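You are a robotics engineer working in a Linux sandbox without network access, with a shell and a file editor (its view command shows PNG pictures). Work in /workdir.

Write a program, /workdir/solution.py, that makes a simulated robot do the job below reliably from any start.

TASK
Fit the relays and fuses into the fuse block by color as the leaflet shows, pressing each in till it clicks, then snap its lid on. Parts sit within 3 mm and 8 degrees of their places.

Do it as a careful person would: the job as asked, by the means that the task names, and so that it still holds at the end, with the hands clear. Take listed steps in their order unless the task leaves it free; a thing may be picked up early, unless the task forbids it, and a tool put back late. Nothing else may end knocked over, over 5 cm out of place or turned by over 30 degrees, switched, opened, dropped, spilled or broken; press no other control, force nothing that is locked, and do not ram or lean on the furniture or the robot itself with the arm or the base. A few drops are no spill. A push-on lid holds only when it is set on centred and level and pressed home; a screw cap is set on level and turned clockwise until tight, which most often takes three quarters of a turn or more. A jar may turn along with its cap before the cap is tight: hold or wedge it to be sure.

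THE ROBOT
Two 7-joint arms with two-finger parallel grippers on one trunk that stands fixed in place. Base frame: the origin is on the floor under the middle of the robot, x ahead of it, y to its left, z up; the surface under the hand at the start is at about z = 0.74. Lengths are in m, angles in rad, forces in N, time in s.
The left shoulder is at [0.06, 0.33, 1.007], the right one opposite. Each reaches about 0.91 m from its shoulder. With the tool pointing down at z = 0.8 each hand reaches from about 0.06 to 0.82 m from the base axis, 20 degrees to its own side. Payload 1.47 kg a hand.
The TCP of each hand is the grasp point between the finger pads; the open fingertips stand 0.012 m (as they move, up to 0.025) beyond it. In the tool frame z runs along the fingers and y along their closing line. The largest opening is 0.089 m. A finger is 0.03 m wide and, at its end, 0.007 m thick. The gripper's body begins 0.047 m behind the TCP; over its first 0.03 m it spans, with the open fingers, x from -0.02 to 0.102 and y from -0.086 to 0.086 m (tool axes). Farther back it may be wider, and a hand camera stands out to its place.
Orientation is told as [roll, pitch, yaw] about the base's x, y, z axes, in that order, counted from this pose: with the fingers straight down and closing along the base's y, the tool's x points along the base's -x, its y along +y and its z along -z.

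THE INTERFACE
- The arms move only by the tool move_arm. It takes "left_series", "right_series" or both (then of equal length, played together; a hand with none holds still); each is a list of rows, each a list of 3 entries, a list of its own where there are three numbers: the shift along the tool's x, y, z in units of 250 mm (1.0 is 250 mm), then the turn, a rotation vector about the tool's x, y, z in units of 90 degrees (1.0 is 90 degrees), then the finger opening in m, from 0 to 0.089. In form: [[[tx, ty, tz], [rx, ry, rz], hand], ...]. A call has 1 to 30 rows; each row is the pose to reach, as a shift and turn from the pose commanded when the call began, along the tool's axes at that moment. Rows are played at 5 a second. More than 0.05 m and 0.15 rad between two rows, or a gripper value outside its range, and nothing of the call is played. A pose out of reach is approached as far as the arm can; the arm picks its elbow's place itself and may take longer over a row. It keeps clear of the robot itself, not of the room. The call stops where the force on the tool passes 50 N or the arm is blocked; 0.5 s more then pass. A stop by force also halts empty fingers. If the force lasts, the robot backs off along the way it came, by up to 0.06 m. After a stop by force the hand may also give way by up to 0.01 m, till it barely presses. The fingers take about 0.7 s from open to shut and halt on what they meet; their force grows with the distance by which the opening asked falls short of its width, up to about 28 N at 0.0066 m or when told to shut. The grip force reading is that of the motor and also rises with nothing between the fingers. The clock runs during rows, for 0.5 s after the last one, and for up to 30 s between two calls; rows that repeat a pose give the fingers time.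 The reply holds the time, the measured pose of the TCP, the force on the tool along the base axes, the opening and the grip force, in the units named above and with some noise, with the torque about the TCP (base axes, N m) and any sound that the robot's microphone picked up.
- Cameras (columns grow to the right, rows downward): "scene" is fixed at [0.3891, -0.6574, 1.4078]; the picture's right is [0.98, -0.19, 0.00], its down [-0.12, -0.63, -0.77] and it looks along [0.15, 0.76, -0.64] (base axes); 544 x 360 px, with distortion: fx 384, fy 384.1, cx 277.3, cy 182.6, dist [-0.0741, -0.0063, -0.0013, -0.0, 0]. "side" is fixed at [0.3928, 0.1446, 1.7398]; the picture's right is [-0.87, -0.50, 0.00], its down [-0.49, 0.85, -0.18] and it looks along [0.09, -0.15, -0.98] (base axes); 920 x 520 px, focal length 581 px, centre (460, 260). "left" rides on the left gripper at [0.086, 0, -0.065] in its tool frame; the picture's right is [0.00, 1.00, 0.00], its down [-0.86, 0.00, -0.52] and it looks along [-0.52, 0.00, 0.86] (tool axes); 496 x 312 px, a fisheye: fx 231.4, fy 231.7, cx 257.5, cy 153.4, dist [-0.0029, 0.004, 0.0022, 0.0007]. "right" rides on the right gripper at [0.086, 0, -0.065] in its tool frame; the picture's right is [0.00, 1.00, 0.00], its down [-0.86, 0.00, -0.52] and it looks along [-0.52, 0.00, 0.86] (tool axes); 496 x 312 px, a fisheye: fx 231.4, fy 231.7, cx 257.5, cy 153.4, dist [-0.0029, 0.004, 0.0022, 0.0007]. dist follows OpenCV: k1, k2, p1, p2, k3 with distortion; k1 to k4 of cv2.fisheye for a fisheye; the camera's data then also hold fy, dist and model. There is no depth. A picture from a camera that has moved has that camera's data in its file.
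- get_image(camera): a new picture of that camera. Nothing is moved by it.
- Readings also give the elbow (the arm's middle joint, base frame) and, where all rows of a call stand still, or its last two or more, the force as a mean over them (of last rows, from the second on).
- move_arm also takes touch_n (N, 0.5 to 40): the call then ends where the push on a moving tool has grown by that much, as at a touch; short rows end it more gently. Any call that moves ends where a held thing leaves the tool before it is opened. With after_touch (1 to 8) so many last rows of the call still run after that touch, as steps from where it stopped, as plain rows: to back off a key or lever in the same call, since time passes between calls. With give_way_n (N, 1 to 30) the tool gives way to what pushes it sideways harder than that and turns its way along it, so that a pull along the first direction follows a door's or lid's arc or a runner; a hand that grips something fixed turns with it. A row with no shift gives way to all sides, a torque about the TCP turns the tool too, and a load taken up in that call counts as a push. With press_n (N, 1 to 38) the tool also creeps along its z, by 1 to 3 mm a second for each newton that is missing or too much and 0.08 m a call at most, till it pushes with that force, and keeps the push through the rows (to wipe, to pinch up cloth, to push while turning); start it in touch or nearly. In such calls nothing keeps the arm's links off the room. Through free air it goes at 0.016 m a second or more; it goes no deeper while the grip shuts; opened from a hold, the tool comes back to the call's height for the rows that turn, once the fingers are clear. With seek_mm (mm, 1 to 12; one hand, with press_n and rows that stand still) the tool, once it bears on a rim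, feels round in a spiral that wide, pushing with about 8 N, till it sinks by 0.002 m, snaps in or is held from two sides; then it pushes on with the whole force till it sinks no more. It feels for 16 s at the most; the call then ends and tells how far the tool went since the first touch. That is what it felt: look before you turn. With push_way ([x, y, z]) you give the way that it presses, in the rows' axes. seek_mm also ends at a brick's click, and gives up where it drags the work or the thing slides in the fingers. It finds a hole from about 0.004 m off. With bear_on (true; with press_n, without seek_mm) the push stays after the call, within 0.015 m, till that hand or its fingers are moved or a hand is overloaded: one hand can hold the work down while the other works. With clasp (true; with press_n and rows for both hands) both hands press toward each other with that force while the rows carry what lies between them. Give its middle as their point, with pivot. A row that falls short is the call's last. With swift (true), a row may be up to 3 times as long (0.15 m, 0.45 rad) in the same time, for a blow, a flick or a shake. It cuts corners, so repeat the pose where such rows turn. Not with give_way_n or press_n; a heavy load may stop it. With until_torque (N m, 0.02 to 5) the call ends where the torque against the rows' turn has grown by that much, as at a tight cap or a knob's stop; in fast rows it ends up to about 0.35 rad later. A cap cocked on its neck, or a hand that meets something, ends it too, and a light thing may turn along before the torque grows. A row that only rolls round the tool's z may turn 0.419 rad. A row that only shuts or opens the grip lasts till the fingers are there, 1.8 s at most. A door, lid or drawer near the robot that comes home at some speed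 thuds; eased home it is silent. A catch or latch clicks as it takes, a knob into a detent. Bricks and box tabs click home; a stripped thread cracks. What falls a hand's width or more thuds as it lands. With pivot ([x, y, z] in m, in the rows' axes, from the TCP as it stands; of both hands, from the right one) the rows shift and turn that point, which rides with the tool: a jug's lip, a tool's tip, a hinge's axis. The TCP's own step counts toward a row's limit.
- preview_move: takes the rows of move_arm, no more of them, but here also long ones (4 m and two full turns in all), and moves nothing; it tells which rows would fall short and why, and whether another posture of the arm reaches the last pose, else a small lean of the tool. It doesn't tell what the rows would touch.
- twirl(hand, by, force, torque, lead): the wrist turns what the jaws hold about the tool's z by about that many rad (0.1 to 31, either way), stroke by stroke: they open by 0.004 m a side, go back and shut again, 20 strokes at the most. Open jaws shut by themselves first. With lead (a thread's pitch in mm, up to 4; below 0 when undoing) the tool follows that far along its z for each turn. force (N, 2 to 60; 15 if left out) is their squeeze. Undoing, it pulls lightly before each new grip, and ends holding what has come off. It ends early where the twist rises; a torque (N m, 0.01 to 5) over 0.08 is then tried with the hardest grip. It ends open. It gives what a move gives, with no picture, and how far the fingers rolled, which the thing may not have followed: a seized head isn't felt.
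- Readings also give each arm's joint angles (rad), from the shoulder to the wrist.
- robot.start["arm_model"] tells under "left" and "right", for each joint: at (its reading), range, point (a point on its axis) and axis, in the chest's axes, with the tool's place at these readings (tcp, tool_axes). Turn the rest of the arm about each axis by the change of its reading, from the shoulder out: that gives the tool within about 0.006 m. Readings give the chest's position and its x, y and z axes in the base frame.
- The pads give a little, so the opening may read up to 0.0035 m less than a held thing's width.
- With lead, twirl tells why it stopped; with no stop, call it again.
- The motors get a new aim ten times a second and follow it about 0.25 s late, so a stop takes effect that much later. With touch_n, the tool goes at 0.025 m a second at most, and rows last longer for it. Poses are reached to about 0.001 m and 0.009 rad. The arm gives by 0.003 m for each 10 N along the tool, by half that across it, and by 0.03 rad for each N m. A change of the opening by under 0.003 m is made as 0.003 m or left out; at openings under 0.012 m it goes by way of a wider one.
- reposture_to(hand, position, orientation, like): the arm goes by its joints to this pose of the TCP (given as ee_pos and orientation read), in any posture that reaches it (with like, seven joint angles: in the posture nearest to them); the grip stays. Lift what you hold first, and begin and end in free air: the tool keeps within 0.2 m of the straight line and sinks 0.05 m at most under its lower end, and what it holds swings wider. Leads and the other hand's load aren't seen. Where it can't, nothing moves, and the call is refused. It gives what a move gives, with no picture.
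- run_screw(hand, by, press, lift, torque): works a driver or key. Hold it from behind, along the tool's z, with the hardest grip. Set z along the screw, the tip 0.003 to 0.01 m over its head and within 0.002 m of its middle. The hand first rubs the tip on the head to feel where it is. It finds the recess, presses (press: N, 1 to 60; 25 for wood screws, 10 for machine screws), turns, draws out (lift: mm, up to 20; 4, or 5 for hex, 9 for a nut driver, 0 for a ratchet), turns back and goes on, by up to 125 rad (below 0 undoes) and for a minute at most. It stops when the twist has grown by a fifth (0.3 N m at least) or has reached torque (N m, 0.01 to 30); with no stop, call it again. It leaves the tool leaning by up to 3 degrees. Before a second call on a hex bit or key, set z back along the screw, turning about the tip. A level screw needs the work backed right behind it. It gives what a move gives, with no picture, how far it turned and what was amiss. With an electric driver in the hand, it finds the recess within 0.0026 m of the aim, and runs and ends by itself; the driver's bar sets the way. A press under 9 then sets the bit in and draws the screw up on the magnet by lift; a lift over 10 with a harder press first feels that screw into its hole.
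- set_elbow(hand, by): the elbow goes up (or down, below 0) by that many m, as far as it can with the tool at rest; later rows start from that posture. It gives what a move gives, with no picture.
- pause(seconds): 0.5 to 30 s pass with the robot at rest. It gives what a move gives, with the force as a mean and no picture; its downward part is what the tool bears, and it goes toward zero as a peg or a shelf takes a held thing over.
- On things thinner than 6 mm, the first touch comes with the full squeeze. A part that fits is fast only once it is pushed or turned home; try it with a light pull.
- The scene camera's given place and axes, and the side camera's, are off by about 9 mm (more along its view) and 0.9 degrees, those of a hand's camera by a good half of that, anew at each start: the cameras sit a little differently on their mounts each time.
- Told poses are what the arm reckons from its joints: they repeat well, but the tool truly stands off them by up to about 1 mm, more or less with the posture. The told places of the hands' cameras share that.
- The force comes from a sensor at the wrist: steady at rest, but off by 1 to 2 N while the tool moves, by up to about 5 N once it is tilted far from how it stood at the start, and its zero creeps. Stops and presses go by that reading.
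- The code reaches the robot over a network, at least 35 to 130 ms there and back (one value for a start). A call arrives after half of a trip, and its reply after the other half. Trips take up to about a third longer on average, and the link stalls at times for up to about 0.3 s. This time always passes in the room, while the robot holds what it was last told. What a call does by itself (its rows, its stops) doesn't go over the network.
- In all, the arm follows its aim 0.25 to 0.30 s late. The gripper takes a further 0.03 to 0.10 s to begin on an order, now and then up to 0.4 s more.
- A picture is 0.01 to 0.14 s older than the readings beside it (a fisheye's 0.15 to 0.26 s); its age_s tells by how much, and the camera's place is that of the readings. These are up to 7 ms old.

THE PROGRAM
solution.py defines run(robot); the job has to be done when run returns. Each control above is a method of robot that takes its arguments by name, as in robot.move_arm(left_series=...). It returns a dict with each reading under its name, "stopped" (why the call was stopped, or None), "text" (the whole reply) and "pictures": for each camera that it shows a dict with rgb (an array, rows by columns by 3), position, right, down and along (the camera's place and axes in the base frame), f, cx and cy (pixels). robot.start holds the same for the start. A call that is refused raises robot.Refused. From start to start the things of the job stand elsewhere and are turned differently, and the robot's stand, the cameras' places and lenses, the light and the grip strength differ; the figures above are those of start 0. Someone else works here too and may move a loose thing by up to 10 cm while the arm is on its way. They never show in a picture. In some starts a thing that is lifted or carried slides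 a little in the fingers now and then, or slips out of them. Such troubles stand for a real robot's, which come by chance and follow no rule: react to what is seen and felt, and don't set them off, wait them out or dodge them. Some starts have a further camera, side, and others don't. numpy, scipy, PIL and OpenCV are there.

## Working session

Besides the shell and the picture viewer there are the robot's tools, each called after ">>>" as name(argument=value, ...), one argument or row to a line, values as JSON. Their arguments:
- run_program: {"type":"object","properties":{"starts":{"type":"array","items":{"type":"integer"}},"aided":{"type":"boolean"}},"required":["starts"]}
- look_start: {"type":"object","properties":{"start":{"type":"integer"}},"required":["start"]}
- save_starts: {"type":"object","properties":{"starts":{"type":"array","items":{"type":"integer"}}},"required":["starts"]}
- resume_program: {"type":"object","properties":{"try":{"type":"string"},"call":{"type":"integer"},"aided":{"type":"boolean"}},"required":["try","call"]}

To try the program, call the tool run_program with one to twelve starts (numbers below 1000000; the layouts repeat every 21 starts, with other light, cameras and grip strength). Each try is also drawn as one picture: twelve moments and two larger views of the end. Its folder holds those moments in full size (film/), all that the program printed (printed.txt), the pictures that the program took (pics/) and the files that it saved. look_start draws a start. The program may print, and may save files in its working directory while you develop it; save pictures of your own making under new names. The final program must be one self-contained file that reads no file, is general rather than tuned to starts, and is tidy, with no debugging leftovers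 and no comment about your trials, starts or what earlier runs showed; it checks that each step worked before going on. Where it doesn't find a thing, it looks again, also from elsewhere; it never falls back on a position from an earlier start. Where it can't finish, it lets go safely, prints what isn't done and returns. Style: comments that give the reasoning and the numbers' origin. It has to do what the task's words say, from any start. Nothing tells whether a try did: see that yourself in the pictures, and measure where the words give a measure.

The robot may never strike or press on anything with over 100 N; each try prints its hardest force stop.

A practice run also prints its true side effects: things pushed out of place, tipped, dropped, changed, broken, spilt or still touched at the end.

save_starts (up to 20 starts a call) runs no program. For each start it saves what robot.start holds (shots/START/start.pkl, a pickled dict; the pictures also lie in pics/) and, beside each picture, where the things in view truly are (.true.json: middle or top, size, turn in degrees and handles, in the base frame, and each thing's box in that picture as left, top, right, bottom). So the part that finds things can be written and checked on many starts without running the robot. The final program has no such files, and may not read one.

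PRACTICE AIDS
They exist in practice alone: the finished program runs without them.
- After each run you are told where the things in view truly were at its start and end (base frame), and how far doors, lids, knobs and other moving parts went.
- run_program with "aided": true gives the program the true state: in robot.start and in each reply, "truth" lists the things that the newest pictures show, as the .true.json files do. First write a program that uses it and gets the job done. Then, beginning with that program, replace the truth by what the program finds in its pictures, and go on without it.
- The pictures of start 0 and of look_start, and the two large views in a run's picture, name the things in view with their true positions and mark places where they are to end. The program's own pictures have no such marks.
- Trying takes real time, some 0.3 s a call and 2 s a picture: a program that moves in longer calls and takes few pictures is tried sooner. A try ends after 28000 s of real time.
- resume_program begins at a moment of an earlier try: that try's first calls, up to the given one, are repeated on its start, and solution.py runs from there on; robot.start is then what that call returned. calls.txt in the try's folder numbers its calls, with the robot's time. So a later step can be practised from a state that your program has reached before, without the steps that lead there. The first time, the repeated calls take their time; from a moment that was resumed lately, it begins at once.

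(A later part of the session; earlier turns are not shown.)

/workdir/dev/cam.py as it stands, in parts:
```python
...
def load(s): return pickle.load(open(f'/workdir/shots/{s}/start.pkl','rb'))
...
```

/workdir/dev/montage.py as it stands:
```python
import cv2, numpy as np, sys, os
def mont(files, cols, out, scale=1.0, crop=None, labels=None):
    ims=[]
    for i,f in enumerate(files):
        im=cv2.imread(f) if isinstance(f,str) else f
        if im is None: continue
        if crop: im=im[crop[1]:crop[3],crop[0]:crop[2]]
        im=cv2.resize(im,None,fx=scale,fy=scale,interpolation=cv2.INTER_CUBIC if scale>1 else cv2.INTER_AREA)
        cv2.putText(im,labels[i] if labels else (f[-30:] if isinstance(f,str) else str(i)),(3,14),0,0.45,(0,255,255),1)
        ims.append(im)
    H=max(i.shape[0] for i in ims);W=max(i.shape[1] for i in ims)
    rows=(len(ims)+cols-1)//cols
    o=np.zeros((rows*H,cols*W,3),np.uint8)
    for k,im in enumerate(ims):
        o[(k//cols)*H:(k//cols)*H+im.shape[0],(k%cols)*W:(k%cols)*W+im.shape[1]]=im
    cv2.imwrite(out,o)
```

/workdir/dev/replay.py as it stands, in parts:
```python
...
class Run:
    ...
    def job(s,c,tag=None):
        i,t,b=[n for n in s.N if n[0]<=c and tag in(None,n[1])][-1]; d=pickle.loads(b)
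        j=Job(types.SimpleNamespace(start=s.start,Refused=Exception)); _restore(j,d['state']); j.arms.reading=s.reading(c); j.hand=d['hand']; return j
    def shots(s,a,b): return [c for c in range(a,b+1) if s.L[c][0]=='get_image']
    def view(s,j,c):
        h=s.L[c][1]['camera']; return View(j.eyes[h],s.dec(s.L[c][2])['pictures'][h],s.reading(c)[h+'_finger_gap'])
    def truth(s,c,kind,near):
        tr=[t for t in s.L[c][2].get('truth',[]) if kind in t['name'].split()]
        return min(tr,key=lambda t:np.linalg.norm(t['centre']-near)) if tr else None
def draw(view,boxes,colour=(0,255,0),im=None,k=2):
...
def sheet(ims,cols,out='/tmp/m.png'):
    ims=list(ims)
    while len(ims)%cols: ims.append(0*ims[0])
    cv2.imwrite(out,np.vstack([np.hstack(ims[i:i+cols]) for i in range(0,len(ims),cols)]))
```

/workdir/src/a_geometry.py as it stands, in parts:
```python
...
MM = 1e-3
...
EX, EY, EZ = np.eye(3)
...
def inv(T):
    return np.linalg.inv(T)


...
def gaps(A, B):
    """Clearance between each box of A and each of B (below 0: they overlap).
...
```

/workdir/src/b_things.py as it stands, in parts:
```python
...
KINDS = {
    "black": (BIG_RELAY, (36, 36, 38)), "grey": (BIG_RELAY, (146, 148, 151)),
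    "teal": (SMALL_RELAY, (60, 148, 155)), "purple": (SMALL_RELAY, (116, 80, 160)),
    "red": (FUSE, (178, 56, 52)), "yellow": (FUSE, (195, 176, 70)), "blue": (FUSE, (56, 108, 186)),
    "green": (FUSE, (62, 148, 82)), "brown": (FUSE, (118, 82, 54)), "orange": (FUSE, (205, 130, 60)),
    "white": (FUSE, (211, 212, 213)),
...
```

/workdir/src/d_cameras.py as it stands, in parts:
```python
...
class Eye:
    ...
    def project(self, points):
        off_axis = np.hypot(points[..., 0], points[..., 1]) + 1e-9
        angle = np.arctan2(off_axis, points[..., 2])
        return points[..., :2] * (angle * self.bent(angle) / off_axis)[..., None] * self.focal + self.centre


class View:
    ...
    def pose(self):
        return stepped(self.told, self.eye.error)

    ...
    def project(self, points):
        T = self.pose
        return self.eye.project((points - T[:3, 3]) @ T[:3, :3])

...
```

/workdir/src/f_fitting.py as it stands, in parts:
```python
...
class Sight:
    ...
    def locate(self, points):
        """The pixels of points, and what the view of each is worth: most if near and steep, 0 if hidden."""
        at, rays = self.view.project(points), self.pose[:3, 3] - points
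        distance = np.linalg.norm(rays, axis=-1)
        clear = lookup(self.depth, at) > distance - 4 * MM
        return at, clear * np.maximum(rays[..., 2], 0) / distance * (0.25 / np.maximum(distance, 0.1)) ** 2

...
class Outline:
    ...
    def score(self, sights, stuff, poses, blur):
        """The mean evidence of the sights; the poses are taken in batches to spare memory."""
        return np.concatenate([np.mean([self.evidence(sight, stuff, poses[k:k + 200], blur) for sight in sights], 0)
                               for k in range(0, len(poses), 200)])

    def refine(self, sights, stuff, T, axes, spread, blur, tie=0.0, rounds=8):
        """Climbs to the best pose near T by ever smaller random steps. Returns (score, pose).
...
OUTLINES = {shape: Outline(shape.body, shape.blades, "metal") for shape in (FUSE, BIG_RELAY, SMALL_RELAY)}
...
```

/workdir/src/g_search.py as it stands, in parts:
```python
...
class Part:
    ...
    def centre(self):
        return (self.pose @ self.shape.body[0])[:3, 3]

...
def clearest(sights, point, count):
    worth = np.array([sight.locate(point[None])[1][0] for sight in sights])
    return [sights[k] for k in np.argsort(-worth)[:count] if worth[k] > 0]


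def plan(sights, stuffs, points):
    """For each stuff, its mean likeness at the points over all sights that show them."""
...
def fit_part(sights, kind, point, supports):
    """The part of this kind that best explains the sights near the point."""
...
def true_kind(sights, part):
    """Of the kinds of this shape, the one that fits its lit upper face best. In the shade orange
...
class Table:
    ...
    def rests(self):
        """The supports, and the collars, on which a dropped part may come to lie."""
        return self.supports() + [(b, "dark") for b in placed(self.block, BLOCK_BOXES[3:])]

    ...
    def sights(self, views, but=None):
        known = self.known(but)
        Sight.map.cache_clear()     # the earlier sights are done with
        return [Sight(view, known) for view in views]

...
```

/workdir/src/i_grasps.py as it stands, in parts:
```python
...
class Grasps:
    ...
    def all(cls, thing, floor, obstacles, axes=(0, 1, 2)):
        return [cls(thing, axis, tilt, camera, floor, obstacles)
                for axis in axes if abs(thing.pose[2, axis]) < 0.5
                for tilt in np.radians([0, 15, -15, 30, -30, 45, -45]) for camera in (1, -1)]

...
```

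View /tmp/m.png

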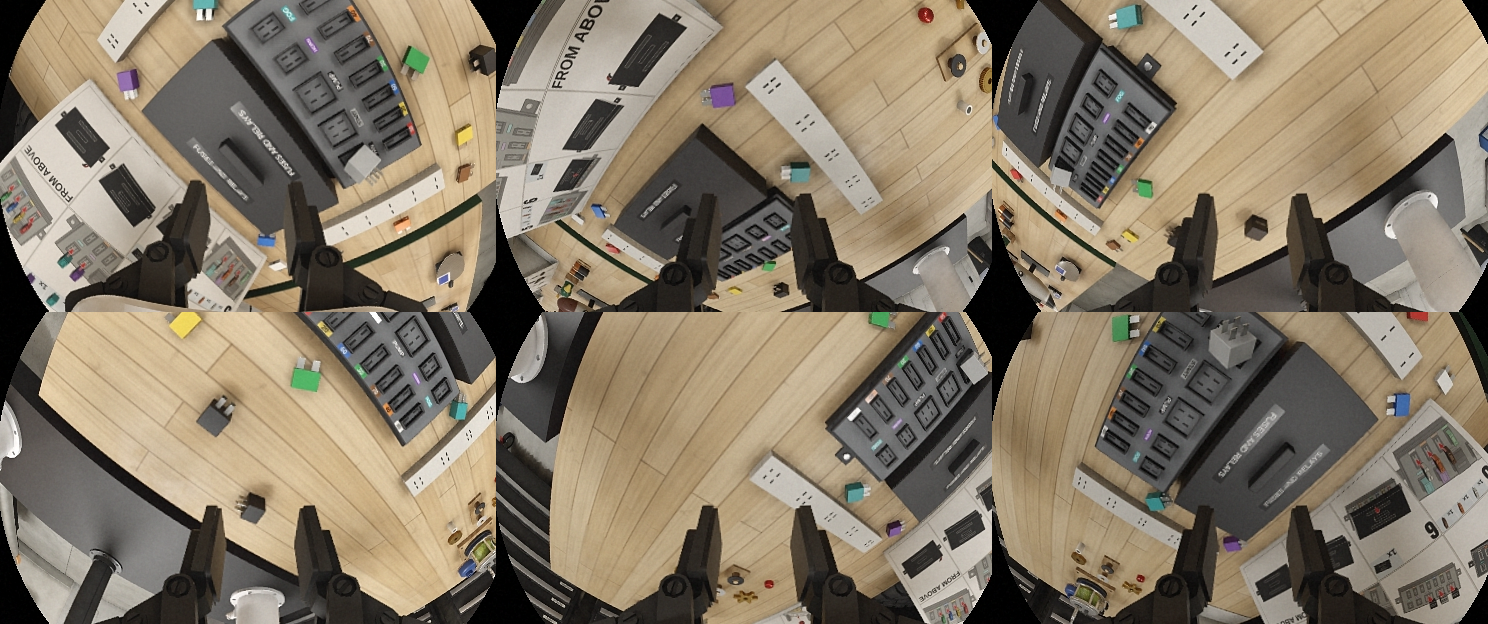

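```bash
cd /workdir; python - <<'E'
import json,glob,cv2,numpy as np
calls=[int(l.split()[0]) for l in open('runs/032_start47/calls.txt') if 'get_image' in l]
pics=sorted([f for f in glob.glob('runs/032_start47/pics/*.png') if not f.split('/')[-1].startswith('000')],key=lambda f:int(f.split('/')[-1].split('_')[0]))
print(len(calls),len(pics))
ims=[]
for c,f in zip(calls,pics):
    if 918<=c<=934:
        d=json.load(open(f.replace('.png','.json'))); print(c,f,np.round(d['position'],3),np.round(d['along'],2),np.round(d['right'],2))
        ims.append(cv2.imread(f))
while len(ims)%3: ims.append(ims[0]*0)
cv2.imwrite('/tmp/m.png',np.vstack([np.hstack(ims[i:i+3]) for i in range(0,len(ims),3)]))
E
```

```text
488 488
918 runs/032_start47/pics/975_left.png [0.679 0.182 0.903] [-0.48  0.2  -0.86] [-0.38 -0.93  0.  ]
922 runs/032_start47/pics/979_right.png [ 0.613 -0.544  0.907] [-0.52  0.   -0.85] [-0.01 -1.    0.  ]
925 runs/032_start47/pics/982_right.png [ 0.535 -0.488  0.897] [-0.2  -0.48 -0.85] [ 0.93 -0.38 -0.  ]
928 runs/032_start47/pics/985_right.png [ 0.588 -0.54   0.908] [-0.2  -0.48 -0.86] [ 0.92 -0.38  0.  ]
934 runs/032_start47/pics/991_right.png [ 0.249 -0.018  0.897] [ 0.13 -0.5  -0.86] [ 0.97  0.25 -0.  ]
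```

View /tmp/m.png

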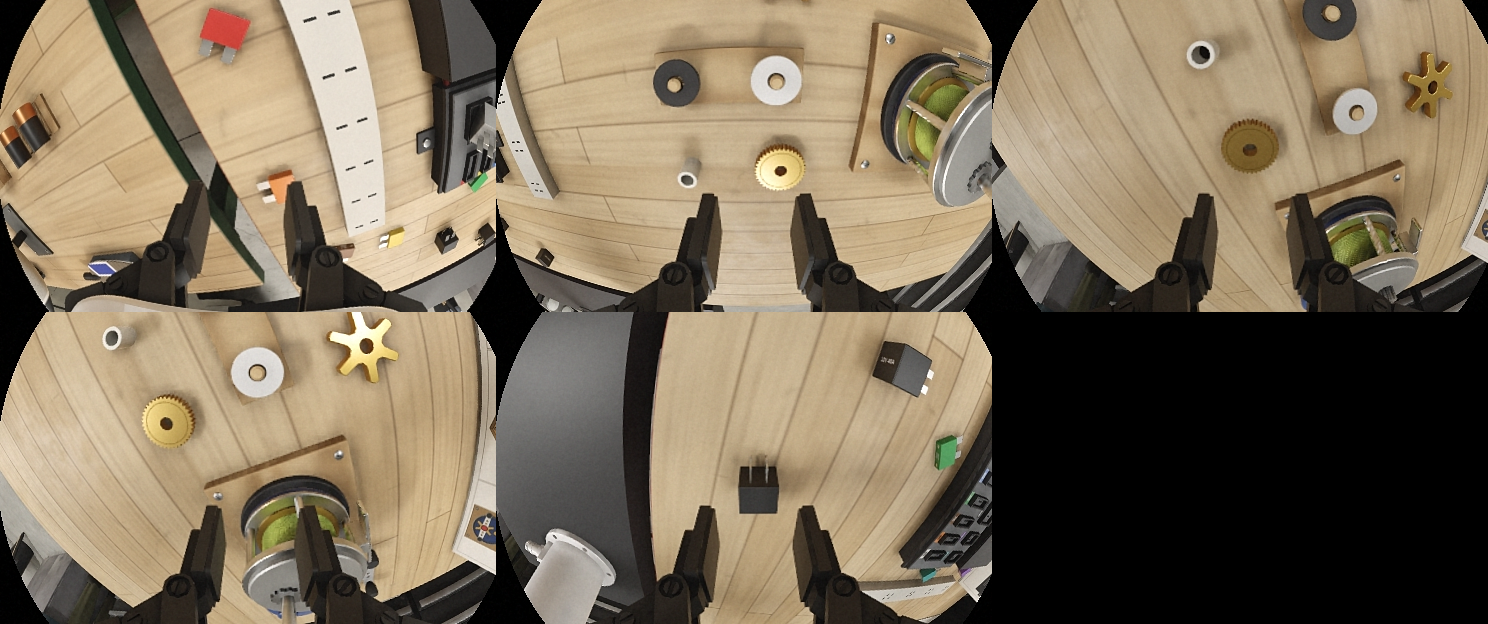

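```bash
cd /workdir; cat dev/data.py | head -40; ls shots | head -50 | tr '\n' ' '; python - <<'E'
import json,glob,numpy as np,collections
rows=collections.defaultdict(list)
for s in list(range(21))+list(range(1000,1100)):
    th={}
    for f in glob.glob(f'/workdir/shots/{s}/pics/*.true.json')+glob.glob(f'/workdir/shots/{s}/*.true.json'):
        d=json.load(open(f))
        if s==0 and not th: print(str(d)[:600])
        for t in (d if isinstance(d,list) else d.get('things',[])): th[t['name']+str(np.round(t.get('centre',t.get('top')),3))]=t
    if not th: continue
    b=[t for t in th.values() if 'block' in t['name']]
    if not b: continue
    bc=np.array(b[0].get('centre',b[0].get('top')))
    for t in th.values():
        c=np.array(t.get('centre',t.get('top'))); rows[t['name']].append(np.r_[c[:2]-bc[:2],c[2],t['size'],c[:2]])
for n,r in rows.items():
    r=np.array(r); print(n[:40].ljust(40),len(r),r.min(0).round(2),r.max(0).round(2))
E
```

```text
from lib import *
class Data:
    def __init__(s,d):
        L=getlog(d); st=L[0][2]; s.name=d.split('start')[-1]
        s.eyes={h:Eye(st['pictures'][h],toolof(st,h)) for h in HANDS}
        s.calib=[];s.survey=[];s.close=[];s.blocks={};cur=None;last=st
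        for n,k,r in L[1:]:
            if n=='note':
                if k['tag']=='calibrate': cur=s.calib
                if k['tag']=='overlook': cur=s.survey; s.blocks[k['hand']]=k['block']; s.eyes[k['hand']].error=k['error']
                if k['tag']=='close': cur=[]; s.close.append((k['hand'],k['thing'],cur))
            elif n=='get_image' and cur is not None:
                h=k['camera']; v=View(s.eyes[h],r['pictures'][h],last[h+'_finger_gap']); v.truth=r.get('truth',[]); v.hand=h; cur.append(v)
            elif isinstance(r,dict) and 't' in r: last=r
        s.block=s.blocks['right']
        s.things={}
        for v in s.calib+s.survey:
            for t in v.truth: s.things[t['name'],tuple(t['centre'])]=t
        s.things=list(s.things.values())
RUNS=sorted(glob.glob('/workdir/runs/01[45]_start*'),key=lambda d:int(d.split('start')[-1]))
def ispart(t): return t['name'].endswith(('fuse','relay'))
def truepose(t):
    sh=KINDS[t['name'].split()[0]][0]; a=np.radians(t['yaw'])
    if t['tilt']<45: R=yawed(a+np.pi/2)
    else:
        tl=np.radians(t['tilt']); z=np.array([-np.cos(a)*np.sin(tl),-np.sin(a)*np.sin(tl),np.cos(tl)]); x=np.array([-np.sin(a),np.cos(a),0]); R=np.stack([x,np.cross(z,x),z],1)
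    c=np.array(t['centre'],float)
    if t['tilt']==90 and t['foot_top_z'][1]-0.74<sh.size[1]+.001: c[2]=0.74+sh.size[1]/2
    return pose(c,R)@pose(-sh.hull[0][:3,3])
def truelid(t): return pose([*t['centre'][:2],0.74],yawed(np.radians(t['yaw']+90)))
def truestrips(B): return [B@pose([0.053,s*0.205,-0.03]) for s in(1,-1)]
def statics(D,lid=True):
    K=[(b,'wood') for b in placed(D.block,[box((-350,600),(-700,330),(-60,-30))])]+[(b,'dark') for b in placed(D.block,BLOCK_BOXES[:3])]
    if lid:
        K+=[(b,'paper') for S in truestrips(D.block) for b in placed(S,[STRIP_BOX])]
        for t in D.things:
            if t['name']=='fuse block lid': l=t
            if 'leaflet' in t['name']: K+=[(b,'paper') for b in placed(pose([*t['centre'][:2],.74],yawed(np.radians(t['yaw']+90)))@pose(-.0965*EX,LEAFLET_LEAN),[LEAFLET_FACE])]
        K+=[(b,'dark') for b in placed(truelid(l),LID_BOXES)]
    return K
0 1 10 1000 1001 1002 1003 1004 1005 1006 1007 1008 1009 1010 1011 1012 1013 1014 1015 1016 1017 1018 1019 1020 1021 1022 1023 1024 1025 1026 1027 1028 1029 1030 1031 1032 1033 1034 1035 1036 1037 1038 1039 1040 1041 1042 1043 1044 1045 1046 {'time_s': 0.0, 'things': [{'name': 'red fuse', 'centre': [0.633, 0.235, 0.762], 'size': [0.009, 0.029, 0.034], 'yaw': 0.0, 'tilt': 0, 'foot_top_z': [0.745, 0.779], 'box': [297, 330, 314, 348]}, {'name': 'yellow fuse', 'centre': [0.455, 0.097, 0.744], 'size': [0.009, 0.029, 0.034], 'yaw': 133.0, 'tilt': 90, 'foot_top_z': [0.74, 0.749], 'box': [430, 310, 450, 333]}, {'name': 'blue fuse', 'centre': [0.647, 0.313, 0.744], 'size': [0.009, 0.029, 0.034], 'yaw': 99.0, 'tilt': 90, 'foot_top_z': [0.74, 0.749], 'box': [267, 364, 290, 389]}, {'name': 'green fuse', 'centre': [0.553, 0.235, 0.762], 'size'
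red fuse                                 121 [-0.16  0.03  0.74  0.01  0.03  0.03  0.52  0.03] [0.01 0.32 0.76 0.01 0.03 0.03 0.75 0.36]
yellow fuse                              121 [-0.34  0.03  0.74  0.01  0.03  0.03  0.34 -0.01] [-0.12  0.3   0.76  0.01  0.03  0.03  0.59  0.38]
blue fuse                                121 [-0.09  0.16  0.74  0.01  0.03  0.03  0.65  0.02] [0.09 0.28 0.76 0.01 0.03 0.03 0.83 0.35]
green fuse                               121 [-0.29  0.02  0.74  0.01  0.03  0.03  0.45 -0.04] [-0.11  0.27  0.76  0.01  0.03  0.03  0.64  0.35]
brown fuse                               121 [-0.39 -0.01  0.74  0.01  0.03  0.03  0.31 -0.15] [-0.22  0.29  0.74  0.01  0.03  0.03  0.5   0.33]
orange fuse                              121 [-0.17  0.1   0.74  0.01  0.03  0.03  0.55  0.02] [-0.05  0.29  0.76  0.01  0.03  0.03  0.68  0.38]
white fuse                               121 [-0.07  0.15  0.74  0.01  0.03  0.03  0.64  0.11] [0.12 0.31 0.76 0.01 0.03 0.03 0.83 0.35]
black relay                              242 [-0.38 -0.31  0.75  0.03  0.03  0.04  0.34 -0.46] [-0.01  0.01  0.76  0.03  0.03  0.04  0.74  0.02]
grey relay                               121 [-0.32 -0.34  0.75  0.03  0.03  0.04  0.43 -0.32] [-0.06 -0.06  0.76  0.03  0.03  0.04  0.63  0.03]
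purple relay                             121 [-0.04 -0.32  0.75  0.02  0.02  0.04  0.66 -0.43] [ 0.13 -0.15  0.75  0.02  0.02  0.04  0.82 -0.07]
teal relay                               121 [-0.25 -0.29  0.75  0.02  0.02  0.04  0.45 -0.41] [-0.01 -0.05  0.76  0.02  0.02  0.04  0.68 -0.03]
fuse block lid                           121 [ 0.    0.    0.77  0.24  0.12  0.06  0.67 -0.16] [0.   0.   0.77 0.24 0.12 0.06 0.76 0.1 ]
spacer sleeve                            74 [-0.21 -0.44  0.75  0.02  0.02  0.02  0.5  -0.54] [-0.16 -0.38  0.75  0.02  0.02  0.02  0.55 -0.34]
carbon drag washer                       55 [-0.13 -0.44  0.76  0.03  0.03  0.    0.58 -0.54] [-0.09 -0.38  0.76  0.03  0.03  0.    0.63 -0.34]
decoy wing                               57 [-0.24  0.55  0.76  0.08  0.02  0.22  0.47  0.45] [-0.2   0.61  0.76  0.08  0.02  0.22  0.52  0.65]
main gear                                10 [-0.2  -0.5   0.74  0.04  0.04  0.01  0.5  -0.52] [-0.17 -0.46  0.74  0.04  0.04  0.01  0.55 -0.42]
knurled handle nut                       15 [-0.05 -0.44  0.75  0.02  0.02  0.01  0.66 -0.54] [-0.01 -0.37  0.75  0.02  0.02  0.01  0.71 -0.34]
fuse block leaflet                       1 [ 0.22 -0.01  0.87  0.42  0.19  0.26  0.88 -0.07] [ 0.22 -0.01  0.87  0.42  0.19  0.26  0.88 -0.07]
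decoy battery                            29 [0.01 0.47 0.76 0.05 0.03 0.03 0.71 0.42] [0.04 0.56 0.76 0.05 0.03 0.03 0.76 0.63]
steel drag washer                        2 [-0.12 -0.49  0.76  0.03  0.03  0.    0.63 -0.46] [-0.12 -0.49  0.76  0.03  0.03  0.    0.63 -0.41]
```

```bash
cd /workdir/dev; python - <<'E'
import pickle,glob,numpy as np,collections
rows=collections.defaultdict(list)
for d in sorted(glob.glob('/workdir/runs/032_start*'))+sorted(glob.glob('/workdir/runs/025_start*')):
    try: L=pickle.load(open(d+'/log.pkl','rb'))
    except Exception as e: continue
    th={}
    for n,k,r in L[:130]:
        if isinstance(r,dict):
            for t in r.get('truth',[]): th.setdefault(t['name'],t)
    b=[t for n,t in th.items() if n=='fuse block']
    if not b: print(d,list(th)); continue
    bc=np.array(b[0]['centre'])
    for t in th.values():
        if 'centre' in t and not t['name'].endswith(('fuse','relay')):
            c=np.array(t['centre']); rows[t['name']].append(np.r_[c[:2]-bc[:2],t['size'][:2],t['foot_top_z'][1]])
for n,r in rows.items():
    r=np.array(r); print(n[:30].ljust(30),len(r),r.min(0).round(2),r.max(0).round(2))
E
```

```text
/workdir/runs/032_start30 ['red fuse', 'yellow fuse', 'blue fuse', 'green fuse', 'brown fuse', 'orange fuse', 'white fuse', 'black relay', 'grey relay', 'purple relay', 'teal relay', 'fuse block lid', 'spacer sleeve', 'carbon drag washer', 'main gear', 'decoy wing', 'fuse block leaflet', 'decoy battery', 'knurled handle nut']
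/workdir/runs/032_start43 ['red fuse', 'yellow fuse', 'blue fuse', 'green fuse', 'brown fuse', 'orange fuse', 'white fuse', 'black relay', 'grey relay', 'purple relay', 'teal relay', 'fuse block lid', 'spacer sleeve', 'carbon drag washer', 'main gear', 'steel drag washer', 'decoy wing', 'fuse block leaflet', 'decoy battery', 'knurled handle nut']
/workdir/runs/032_start45 ['red fuse', 'yellow fuse', 'blue fuse', 'green fuse', 'brown fuse', 'orange fuse', 'white fuse', 'black relay', 'grey relay', 'purple relay', 'teal relay', 'fuse block lid', 'spacer sleeve', 'carbon drag washer', 'decoy wing', 'main gear', 'decoy battery', 'fuse block leaflet', 'knurled handle nut']
/workdir/runs/032_start47 ['red fuse', 'yellow fuse', 'blue fuse', 'green fuse', 'brown fuse', 'orange fuse', 'white fuse', 'black relay', 'grey relay', 'purple relay', 'teal relay', 'fuse block lid', 'spacer sleeve', 'carbon drag washer', 'main gear', 'fuse block leaflet', 'decoy wing', 'decoy battery', 'knurled handle nut']
/workdir/runs/032_start49 ['red fuse', 'yellow fuse', 'blue fuse', 'green fuse', 'brown fuse', 'orange fuse', 'white fuse', 'black relay', 'grey relay', 'purple relay', 'teal relay', 'fuse block lid', 'decoy wing', 'spacer sleeve', 'carbon drag washer', 'main gear', 'fuse block leaflet', 'decoy battery', 'knurled handle nut']
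/workdir/runs/032_start52 ['red fuse', 'yellow fuse', 'blue fuse', 'green fuse', 'brown fuse', 'orange fuse', 'white fuse', 'black relay', 'grey relay', 'purple relay', 'teal relay', 'fuse block lid', 'decoy wing', 'spacer sleeve', 'main gear', 'carbon drag washer', 'steel drag washer', 'fuse block leaflet', 'decoy battery', 'knurled handle nut']
/workdir/runs/032_start53 ['red fuse', 'yellow fuse', 'blue fuse', 'green fuse', 'brown fuse', 'orange fuse', 'white fuse', 'black relay', 'grey relay', 'purple relay', 'teal relay', 'fuse block lid', 'spacer sleeve', 'decoy wing', 'carbon drag washer', 'main gear', 'fuse block leaflet', 'decoy battery', 'knurled handle nut']
/workdir/runs/032_start57 ['red fuse', 'yellow fuse', 'blue fuse', 'green fuse', 'brown fuse', 'orange fuse', 'white fuse', 'black relay', 'grey relay', 'purple relay', 'teal relay', 'fuse block lid', 'decoy wing', 'spacer sleeve', 'carbon drag washer', 'main gear', 'fuse block leaflet', 'decoy battery', 'knurled handle nut']
/workdir/runs/025_start21 ['red fuse', 'yellow fuse', 'blue fuse', 'green fuse', 'brown fuse', 'orange fuse', 'white fuse', 'black relay', 'grey relay', 'purple relay', 'teal relay', 'fuse block lid', 'spacer sleeve', 'carbon drag washer', 'decoy wing', 'main gear', 'steel drag washer', 'fuse block leaflet', 'decoy battery', 'knurled handle nut']
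/workdir/runs/025_start23 ['red fuse', 'yellow fuse', 'blue fuse', 'green fuse', 'brown fuse', 'orange fuse', 'white fuse', 'black relay', 'grey relay', 'purple relay', 'teal relay', 'fuse block lid', 'decoy wing', 'spacer sleeve', 'main gear', 'carbon drag washer', 'fuse block leaflet', 'decoy battery', 'knurled handle nut']
/workdir/runs/025_start25 ['red fuse', 'yellow fuse', 'blue fuse', 'green fuse', 'brown fuse', 'orange fuse', 'white fuse', 'black relay', 'grey relay', 'purple relay', 'teal relay', 'fuse block lid', 'decoy wing', 'decoy battery', 'spacer sleeve', 'main gear', 'carbon drag washer', 'steel drag washer', 'fuse block leaflet', 'knurled handle nut']
/workdir/runs/025_start27 ['red fuse', 'yellow fuse', 'blue fuse', 'green fuse', 'brown fuse', 'orange fuse', 'white fuse', 'black relay', 'grey relay', 'purple relay', 'teal relay', 'fuse block lid', 'spacer sleeve', 'carbon drag washer', 'knurled handle nut', 'main gear', 'fuse block leaflet', 'decoy wing', 'decoy battery']
/workdir/runs/025_start29 ['red fuse', 'yellow fuse', 'blue fuse', 'green fuse', 'brown fuse', 'orange fuse', 'white fuse', 'black relay', 'grey relay', 'purple relay', 'teal relay', 'fuse block lid', 'decoy wing', 'spacer sleeve', 'carbon drag washer', 'main gear', 'fuse block leaflet', 'decoy battery', 'knurled handle nut']
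/workdir/runs/025_start30 ['red fuse', 'yellow fuse', 'blue fuse', 'green fuse', 'brown fuse', 'orange fuse', 'white fuse', 'black relay', 'grey relay', 'purple relay', 'teal relay', 'fuse block lid', 'spacer sleeve', 'carbon drag washer', 'main gear', 'decoy wing', 'fuse block leaflet', 'decoy battery', 'knurled handle nut']
/workdir/runs/025_start34 ['red fuse', 'yellow fuse', 'blue fuse', 'green fuse', 'brown fuse', 'orange fuse', 'white fuse', 'black relay', 'grey relay', 'purple relay', 'teal relay', 'fuse block lid', 'spacer sleeve', 'main gear', 'carbon drag washer', 'steel drag washer', 'fuse block leaflet', 'decoy battery', 'decoy wing', 'knurled handle nut']
/workdir/runs/025_start35 ['red fuse', 'yellow fuse', 'blue fuse', 'green fuse', 'brown fuse', 'orange fuse', 'white fuse', 'black relay', 'grey relay', 'purple relay', 'teal relay', 'fuse block lid', 'spacer sleeve', 'main gear', 'carbon drag washer', 'steel drag washer', 'fuse block leaflet', 'decoy battery', 'decoy wing', 'knurled handle nut']
```

```bash
cd /workdir; awk '$1>=2150 && $1<=2260' runs/032_start47/debug.txt | grep -v "press\|confirm" | cut -c1-170 | tail -30; grep -c slipped runs/0{25,31,32}_*/debug.txt; grep -h -B3 "slipped" runs/0{25,32}_*/debug.txt | cut -c1-120 | head -90
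```

```text
2157    take right move short 0.3 [-0.7  0.4  1.7]
2158    gap 28.1 of 28.0 [-0.3  0.5  1.5]
2164    down -0.3 [-0.1 -0.1  0. ]
2168    refit grey ('0.92', array([ 0. , -0.1,  0.2]), array([0., 1., 0.]), 'grey')
2168 grey pass left room 7.0 worth 8.4 t 3765.7
2181    take left pass short 0.9 [-1.  -0.6 -0.1]
2183    gap 28.1 of 28.0 [-1.  -0.5  0.3]
2191       ~truth before err(tool) [ 0.5 -0.7  0.3] tilt 47 vs 47 yaw 76.0
2191    measure left 0.29 [ 1.8  0.  -1.4] 3.0 deg
2191       ~truth after  err(tool) [ 2.3 -0.7 -0.7] tilt 49 vs 47 yaw 76.0
2196    taker short 0.9 at 40.5 [-0.3  0.7  1.7]
2197    gap 28.5 of 28.0 [-0.2  1.6  2.4] [-1.8 -1.2  1. ]
2203       ~truth before err(tool) [-0.6 -0.4  2.5] tilt 50 vs 47 yaw 76.0
2203    measure right 0.29 [-0.  -0.  -1.6] 0.1 deg
2203       ~truth after  err(tool) [-0.7 -0.4  0.8] tilt 50 vs 47 yaw 76.0
2211       ~truth at socket err(tool) [-0.6 -0.1  0.4] tilt 1 vs 3 yaw 90.0
2218    heard: snap
2227 black pass right room 7.0 worth 8.3 t 3860.0
2235    take right pass short 0.3 [0.  0.7 1.2]
2236    gap 28.1 of 28.0 [-0.3  0.2  1.5]
2239    heard: thud, thud, thud
2239 black part: it slipped out of the right hand
2239 TROUBLE black part it slipped out of the right hand 
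runs/025_start21/debug.txt:0
runs/025_start23/debug.txt:2
runs/025_start25/debug.txt:2
runs/025_start27/debug.txt:2
runs/025_start29/debug.txt:0
runs/025_start30/debug.txt:4
runs/025_start34/debug.txt:0
runs/025_start35/debug.txt:2
runs/031_start30/debug.txt:0
runs/031_start43/debug.txt:0
runs/031_start45/debug.txt:0
runs/031_start47/debug.txt:0
runs/031_start49/debug.txt:0
runs/031_start52/debug.txt:0
runs/031_start53/debug.txt:0
runs/031_start54/debug.txt:0
runs/032_start30/debug.txt:2
runs/032_start43/debug.txt:4
runs/032_start45/debug.txt:0
runs/032_start47/debug.txt:6
runs/032_start49/debug.txt:0
runs/032_start52/debug.txt:0
runs/032_start53/debug.txt:0
runs/032_start57/debug.txt:0
 238       ~truth before err(tool) [ 0.3 -0.8  0.7] tilt 48 vs 49 yaw -74.0
 238    measure left 0.23 [-0.4  0.  -0.1] 1.2 deg
 238       ~truth after  err(tool) [-0.2 -0.8  0.5] tilt 48 vs 49 yaw -74.0
 242 black part: it slipped out of the left hand
 242 TROUBLE black part it slipped out of the left hand
--
 758    measure right 0.12 [-1.5  0.   0.8] 3.1 deg
 758       ~truth after  err(tool) [ 0.4  0.4 -3.1] tilt 48 vs 46 yaw 76.0
 760    heard: thud
 761 white part: it slipped out of the right hand
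 761 TROUBLE white part it slipped out of the right hand
--
 401    confirm green 1.48 1.25 [-0.2 -0.6]
 406    take left pass short 0.3 [0.7 0.1 0.5]
 407    gap 29.1 of 29.0 [0.6 0.1 0.8]
 409 green part: it slipped out of the left hand
 409 TROUBLE green part it slipped out of the left hand
--
3891    take left pass short 0.8 [-0.4  0.8 -0.2]
3893    gap 29.3 of 29.0 [-0.2  0.6 -0.3]
3895    heard: thud
3896 orange part: it slipped out of the left hand
3896 TROUBLE orange part it slipped out of the left hand
--
4061    take left pass short 0.3 [-0.2  0.6 -0.2]
4062    gap 29.3 of 29.0 [-0.3  0.6 -0.1]
4065    heard: thud
4066 brown part: it slipped out of the left hand
4066 TROUBLE brown part it slipped out of the left hand
--
 569    take left pass short 0.5 [-0.2  0.4  0.3]
 570    gap 29.1 of 29.0 [0.3 0.2 0.6]
 573    heard: thud
 574 yellow part: it slipped out of the left hand
 574 TROUBLE yellow part it slipped out of the left hand
--
 170    confirm black 0.86 0.91 [0.1 1. ]
 177    take right pass short 0.9 [-0.1  0.3  0.1]
 179    gap 28.1 of 28.0 [-0.2  0.4  0.3]
 182 black part: it slipped out of the right hand
 182 TROUBLE black part it slipped out of the right hand 
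--
 185    measure left 0.17 [-0.2 -0.  -0.1] 3.2 deg
 185       ~truth after  err(tool) [ 0.4 -0.3 -0.6] tilt 47 vs 47 yaw -76.0
 188    heard: thud
 189 black part: it slipped out of the left hand
 189 TROUBLE black part it slipped out of the left hand 
--
 704    confirm red 1.36 1.31 [-0.1  0.1]
 711    take left pass short 0.7 [ 0.2  0.7 -0.2]
 713    gap 29.1 of 29.0 [ 0.1  0.5 -0.2]
 715 red part: it slipped out of the left hand
 715 TROUBLE red part it slipped out of the left hand 
--
 106    confirm grey 0.77 0.22 [0.7 0. ]
 113    take right fit short 0.8 [-0.3  0.2  0.2]
 115    gap 28.1 of 28.0 [0.2 0.  0. ]
 118 grey part: it slipped out of the right hand
 118 TROUBLE grey part it slipped out of the right hand 
--
1585       ~truth before err(tool) [-0.4 -0.8 -0.1] tilt 48 vs 49 yaw -1.0
1585    measure left 0.41 [-0.1  0.  -0.6] 0.1 deg
1585       ~truth after  err(tool) [-0.6 -0.8 -0.7] tilt 48 vs 49 yaw -1.0
1588 red part: it slipped out of the left hand
1588 TROUBLE red part it slipped out of the left hand 
--
2235    take right pass short 0.3 [0.  0.7 1.2]
2236    gap 28.1 of 28.0 [-0.3  0.2  1.5]
2239    heard: thud, thud, thud
2239 black part: it slipped out of the right hand
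2239 TROUBLE black part it slipped out of the right hand 
```

```bash
cd /workdir/dev; export OMP_NUM_THREADS=1 OPENBLAS_NUM_THREADS=1; cat lib.py | head -30; cat ed.py; awk '$1>=100 && $1<=225' ../runs/032_start47/debug.txt | grep -v "confirm" | cut -c1-170 | head -40; python - <<'E'
from replay import *
R=Run('032_start47'); print(R.shots(118,223)); print(R.truth(R.shots(118,223)[1],'grey',np.array([.56,0,.79])))
E
```

```text
import sys,glob,time,pickle,json,os
sys.path.insert(0,'/workdir/dev')
from cam import load,truth
from montage import mont
debug=lambda *a:None
for _f in sorted(glob.glob('/workdir/src/[a-y]_*.py')):
    exec(compile(open(_f).read(),_f,'exec'),globals())
np.set_printoptions(precision=4,suppress=True,linewidth=160)
def toolof(st,h): return pose(st[h+'_ee_pos'],Rotation.from_euler('xyz',st[h+'_orientation']).as_matrix()@DOWN)
def bgr(x): return np.clip(x[...,::-1],0,255).astype(np.uint8).copy()
def getlog(run):
    d=sorted(glob.glob(f'/workdir/runs/{run}*'))[0] if '/' not in run else run
    L=pickle.load(open(d+'/log.pkl','rb'))
    for n,k,r in L:
        if isinstance(r,dict):
            for p in r.get('pictures',{}).values(): p['rgb']=cv2.imdecode(p['rgb'],1)
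    return L
def tail(L,a,b=None):
    for i,(n,k,r) in list(enumerate(L))[a:b]:
        if n=='move_arm' and isinstance(r,dict):
            h='left' if 'left_series' in k else 'right'
            print(i,h[0],len(k[h+'_series']),{x:y for x,y in k.items() if 'series' not in x} or '',r['t'],r[h+'_ee_pos'],np.round(np.degrees(r[h+'_orientation'])).astype(int),'F',r[h+'_wrist_force'],'g',r[h+'_finger_gap'],'j',np.round(r[h+'_joint angles'],1),r['stopped'] or '',[l[:200] for l in r['text'].splitlines() if not l.startswith(('t:','left_','right_','chest','left joints','right joints'))] or '')
        else: print(i,n,str(k)[:100],r if isinstance(r,str) else '')
def edit(p, *pairs):
    p='/workdir/src/'+p; s=open(p).read()
    for a,b in pairs:
        assert s.count(a)==1,(p,a,s.count(a))
        s=s.replace(a,b)
    open(p,'w').write(s)
def between(p,a,b,new):
    p='/workdir/src/'+p; s=open(p).read(); i=s.index(a); j=s.index(b,i) if b else len(s)
    open(p,'w').write(s[:i]+new+s[j:])
 102    lid 0.62 [ 0.668 -0.064  0.74 ]
 102    found green 1.39 [ 0.441 -0.044  0.745] False [0. 1. 0.]
 102    found teal 1.19 [ 0.594 -0.227  0.748] False [0. 1. 0.]
 102    found red 1.08 [0.685 0.196 0.745] False [0. 1. 0.]
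 102    found blue 1.07 [0.758 0.097 0.745] False [0. 1. 0.]
 102    found orange 1.04 [0.545 0.203 0.745] False [0. 1. 0.]
 102    found yellow 1.03 [0.402 0.093 0.745] False [0. 1. 0.]
 102    found brown 1.02 [0.413 0.167 0.745] False [0. 1. 0.]
 102    found purple 1.00 [ 0.735 -0.228  0.748] False [0. 1. 0.]
 102    found black 0.98 [ 0.651 -0.275  0.77 ] True [0. 0. 1.]
 102    found black 0.87 [ 0.39  -0.112  0.754] False [0. 1. 0.]
 102    found white 0.79 [0.787 0.173 0.745] False [0. 1. 0.]
 102    found grey 0.77 [ 0.534 -0.275  0.77 ] True [0. 0. 1.]
 102 grey fit right room 7.0 worth 8.9 t 145.0
 113    take right fit short 0.8 [-0.3  0.2  0.2]
 115    gap 28.1 of 28.0 [0.2 0.  0. ]
 118 grey part: it slipped out of the right hand
 118 TROUBLE grey part it slipped out of the right hand 
 177    refit grey ('0.29', array([ 0.5, -0.2,  0. ]), array([0., 0., 1.]), 'black')
 184    refit grey ('0.24', array([-1.2, -4. , -5. ]), array([0., 1., 0.]), 'grey')
 190    refit grey ('0.42', array([ 2.4, -1. , -3.4]), array([0.57, 0.66, 0.49]), 'grey')
 196    refit grey ('0.23', array([-16.4,  -0.4,   0. ]), array([0., 0., 1.]), 'grey')
 204    refit grey ('0.19', array([ 4.7, -3.6, -1.5]), array([ 0.,  0., -1.]), 'grey')
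 211    refit grey ('0.18', array([ 6.5, -3.9,  0. ]), array([0., 1., 0.]), 'grey')
 217    refit grey ('0.03', array([-3.5, -2.7,  0. ]), array([0., 1., 0.]), 'grey')
 223    refit grey ('0.07', array([-7.6, -8.9,  0. ]), array([0., 1., 0.]), 'grey')
 223 grey part: it is nowhere to be seen
 223 TROUBLE grey part it is nowhere to be seen 
[121, 125, 129, 134, 137, 140, 143, 146, 149, 153, 156, 159, 163, 167, 170, 173, 177, 181, 184, 187, 190, 193, 196, 201, 204, 207, 211, 214, 217, 220, 223]
{'name': 'grey relay', 'centre': [0.56, 0.015, 0.79], 'size': [0.028, 0.028, 0.037], 'yaw': -8.0, 'tilt': 127, 'foot_top_z': [0.763, 0.817]}
```

```bash
cd /workdir/dev; export OMP_NUM_THREADS=1 OPENBLAS_NUM_THREADS=1; cat > t_tumble.py <<'E'
from replay import *
def tumbled(sights, kind, point):
    shape, rng = KINDS[kind][0], np.random.default_rng(0)
    outline = OUTLINES[shape]
    poses = pose(point + rng.uniform(-7, 7, (3000, 3)) * MM, Rotation.from_quat(rng.normal(size=(3000, 4))).as_matrix()) @ inv(shape.body[0])
    order = np.argsort(-outline.score(sights[:4], kind, poses, 3.0))
    fits = [(0, T) for T in poses[order[:12]]]
    for keep, blur, size in ((12, 2.5, 1.0), (4, 1.5, 0.5), (2, 1.0, 0.25)):
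        fits = sorted([outline.refine(sights, kind, T, np.eye(3), size * np.repeat([3 * MM, 0.2], 3), blur, rounds=5) for _, T in fits[:keep]], key=lambda f: -f[0])
        print([round(f[0],2) for f in fits])
    return Part(kind, fits[0][1], fits[0][0])
R=Run('032_start47'); j=R.job(118); t=j.table
ims=[]
for shots in ([121,125,129],[187,190],[134,137,140,143,146,149,153,156,159,163,167,170]):
    views=[R.view(j,c) for c in shots]; pt=np.array([.56,.015,.795])
    S=clearest(t.sights(views),pt,6)
    t0=time.time(); p0=fit_part(S,'grey',pt,t.rests()); t1=time.time(); p=tumbled(S,'grey',p0.centre)
    print('%.2f'%p0.score,p0.centre,'%.2f'%p.score,(p.pose@p.shape.hull[0])[:3,3],np.degrees(np.arccos(p.pose[2,2])),p.bottom,gaps(p.boxes,[b for b,_ in t.rests()]).min(0)*1e3,t1-t0,time.time()-t1)
    for s in S[:3]:
        im=draw(s.view,p.boxes,k=3); u,v=(s.view.project(p.centre[None])[0]*3).astype(int); ims.append(cv2.copyMakeBorder(im,150,150,150,150,0)[v:v+300,u:u+300])
sheet(ims,4)
E
python t_tumble.py
```

```text
[np.float64(0.6), np.float64(0.58), np.float64(0.57), np.float64(0.53), np.float64(0.51), np.float64(0.51), np.float64(0.51), np.float64(0.51), np.float64(0.51), np.float64(0.5), np.float64(0.48), np.float64(0.46)]
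[np.float64(0.71), np.float64(0.67), np.float64(0.67), np.float64(0.56)]
[np.float64(0.76), np.float64(0.7)]
0.25 [0.5633 0.0103 0.7891] 0.76 [0.5602 0.0145 0.7897] 125.86632768339028 0.7628804688974737 [ 22.7447  -7.2553  -1.2553  17.2144  26.0636  86.2689  79.0423 246.5133 -12.2553] 1.6964023113250732 2.9567553997039795
[np.float64(0.58), np.float64(0.57), np.float64(0.56), np.float64(0.53), np.float64(0.53), np.float64(0.51), np.float64(0.51), np.float64(0.51), np.float64(0.47), np.float64(0.47), np.float64(0.42), np.float64(0.38)]
[np.float64(0.69), np.float64(0.64), np.float64(0.63), np.float64(0.57)]
[np.float64(0.75), np.float64(0.63)]
0.44 [0.5605 0.0103 0.7866] 0.75 [0.5584 0.0146 0.7899] 126.40078539846442 0.7630679144090603 [ 22.9321  -7.0679  -1.0679  16.9321  27.8381  87.8077  78.9666 246.2932 -12.0679] 1.568129539489746 1.8976714611053467
[np.float64(0.48), np.float64(0.42), np.float64(0.42), np.float64(0.41), np.float64(0.41), np.float64(0.41), np.float64(0.41), np.float64(0.41), np.float64(0.4), np.float64(0.4), np.float64(0.39), np.float64(0.38)]
[np.float64(0.6), np.float64(0.47), np.float64(0.47), np.float64(0.47)]
[np.float64(0.64), np.float64(0.48)]
0.22 [0.5631 0.0145 0.7891] 0.64 [0.5593 0.0139 0.791 ] 125.32767447968358 0.7642242572755124 [ 24.0884  -5.9116   0.0884  18.0884  26.9777  86.3789  79.6506 246.2854 -10.9116] 2.18780255317688 5.398455858230591
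```

View /tmp/m.png

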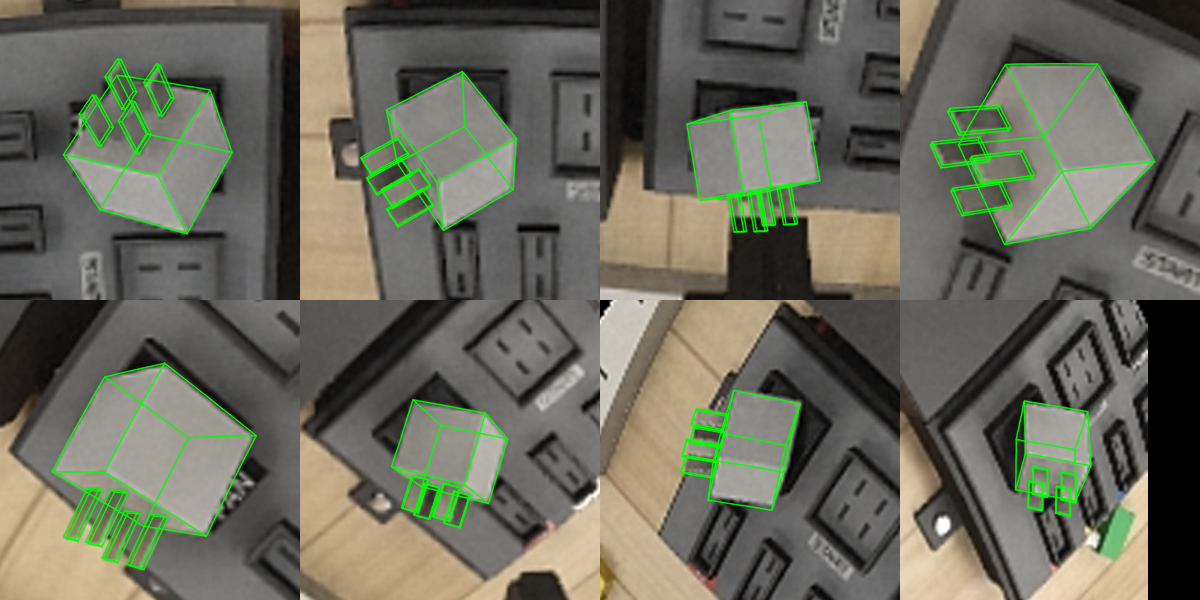

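```bash
cd /workdir/dev; export OMP_NUM_THREADS=1 OPENBLAS_NUM_THREADS=1; python - <<'E'
src=open('t_tumble.py').read()
exec(src[:src.index("ims=[]")].replace("        print([round(f[0],2) for f in fits])\n",""))
sh=R.shots(171,420)
for k in range(0,16,2):
    views=[R.view(j,c) for c in sh[k:k+2]]
    # point: nearest approach guess = truth-free: use plan peak
    S=t.sights(views)
    g=t.grid+0.02*EZ; w=S[0].locate(g)[1]*S[1].locate(g)[1]*np.all([np.linalg.norm(v.pose[:3,3]-g,axis=-1)<.21 for v in views],0)
    L=gaussian_filter(plan(S,['grey'],g)[0],1.5)*(w>0); i=np.unravel_index(L.argmax(),L.shape)
    p0=fit_part(S,'grey',g[i],t.rests()); p=tumbled(S,'grey',p0.centre)
    print(sh[k],'%.2f'%p0.score,p0.centre,'%.2f'%p.score,p.centre,true_kind(S,p),(gaps(p.boxes,[b for b,_ in t.rests()]).min()*1e3).round(1))
E
awk '$1>=375 && $1<=470' ../runs/032_start52/debug.txt | grep -v "press\|~truth" | cut -c1-170 | head -30;  awk '$1>=440 && $1<=530' ../runs/032_start57/debug.txt | grep -v "press\|~truth" | cut -c1-170 | head -30
```

```text
 383    heard: snap
 391 purple part: the fingers can't get at it
 391 TROUBLE purple part the fingers can't get at it 
 391 purple part: the fingers can't get at it
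 391 TROUBLE purple part the fingers can't get at it 
 391 purple part: the fingers can't get at it
 391 TROUBLE purple part the fingers can't get at it 
 391 purple part: the fingers can't get at it
 391 TROUBLE purple part the fingers can't get at it 
 391 purple part: the fingers can't get at it
 391 TROUBLE purple part the fingers can't get at it 
 391 purple part: the fingers can't get at it
 391 TROUBLE purple part the fingers can't get at it 
 391 green move left room 3.9 worth 4.8 t 640.1
 396    confirm green 1.31 1.45 [0.4 0.2]
 403    take left move short 0.3 [ 0.  -0.3  0.2]
 404    gap 29.2 of 29.0 [ 0.1 -0.2  0.2]
 410    down 0.0 [-0.1  0.1  0.1]
 414    refit green ('1.48', array([ 0.2,  0.2, -0. ]), array([0., 1., 0.]), 'green')
 414 green pass right room 7.0 worth 7.4 t 684.8
 420    confirm green 1.48 1.41 [-0.1  0.4]
 424    take right pass short 0.3 [0.2 0.  0.5]
 425    gap 29.2 of 29.0 [0.1 0.  0.6]
 434    measure right 0.70 [ 0.4 -0.  -0.7] 2.1 deg
 439    taker short 0.5 at 36.3 [-0.2  0.1 -0.2]
 440    gap 9.2 of 9.0 [-0.5 -0.6  0.5] [0.7 0.6 0.1]
 446    measure left 0.48 [-0.5 -0.   0.2] 0.5 deg
 459    heard: snap
 467 blue pass left room 2.5 worth 5.0 t 771.4
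 450    heard: snap
 458 blue drag left room 7.0 worth 0.4 t 727.5
 461    confirm blue 1.05 1.59 [-0.  -0.2]
 466    drag left short 8.7 [0.014 0.014 0.   ]
 469    refit blue ('0.53', array([-11.3, -12.8,   0. ]), array([0., 1., 0.]), 'blue')
 469 blue drag left room 9.1 worth 0.1 t 743.0
 472    confirm blue 0.53 1.68 [-1.1 -2.1]
 477    drag left short 8.4 [0.014 0.014 0.   ]
 480    refit blue ('0.89', array([-12.2, -14.4,   0. ]), array([0., 1., 0.]), 'blue')
 480 blue drag left room 11.4 worth 0.0 t 757.8
 483    confirm blue 0.89 1.62 [-0.2 -0.6]
 488    drag left short 8.7 [0.014 0.014 0.   ]
 491    refit blue ('0.44', array([ -8. , -10.1,   6.5]), array([ 0.,  0., -1.]), 'blue')
 491 blue move left room 7.0 worth 5.2 t 773.1
 497    refit blue ('1.56', array([-4.3, -4.2, -6.5]), array([0., 1., 0.]), 'blue')
 497 blue drag left room 13.6 worth -0.2 t 782.9
 500    confirm blue 1.56 1.60 [-0.4  0. ]
 503    drag left short 8.8 [0.014 0.014 0.   ]
 506    refit blue ('0.47', array([-11.5,  -9.9,   6.5]), array([ 0.,  0., -1.]), 'blue')
 506 blue move left room 7.0 worth 5.2 t 797.2
 512    refit blue ('1.57', array([-3.5, -3.9, -6.5]), array([0., 1., 0.]), 'blue')
 512 blue drag left room 12.7 worth -0.1 t 807.0
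 515    confirm blue 1.57 1.73 [0.3 0.5]
 520    drag left short 7.1 [0.014 0.014 0.   ]
 527    refit blue ('1.71', array([ 2.2, -0.5,  0. ]), array([0., 1., 0.]), 'blue')
 527 blue part: the fingers can't get at it
 527 TROUBLE blue part the fingers can't get at it 
 527 blue part: the fingers can't get at it
 527 TROUBLE blue part the fingers can't get at it 
 527 blue part: the fingers can't get at itTraceback (most recent call last):
  File "<stdin>", line 3, in <module>
  File "/workdir/dev/replay.py", line 18, in shots
    def shots(s,a,b): return [c for c in range(a,b+1) if s.L[c][0]=='get_image']
                                                         ~~~^^^
IndexError: list index out of range
```

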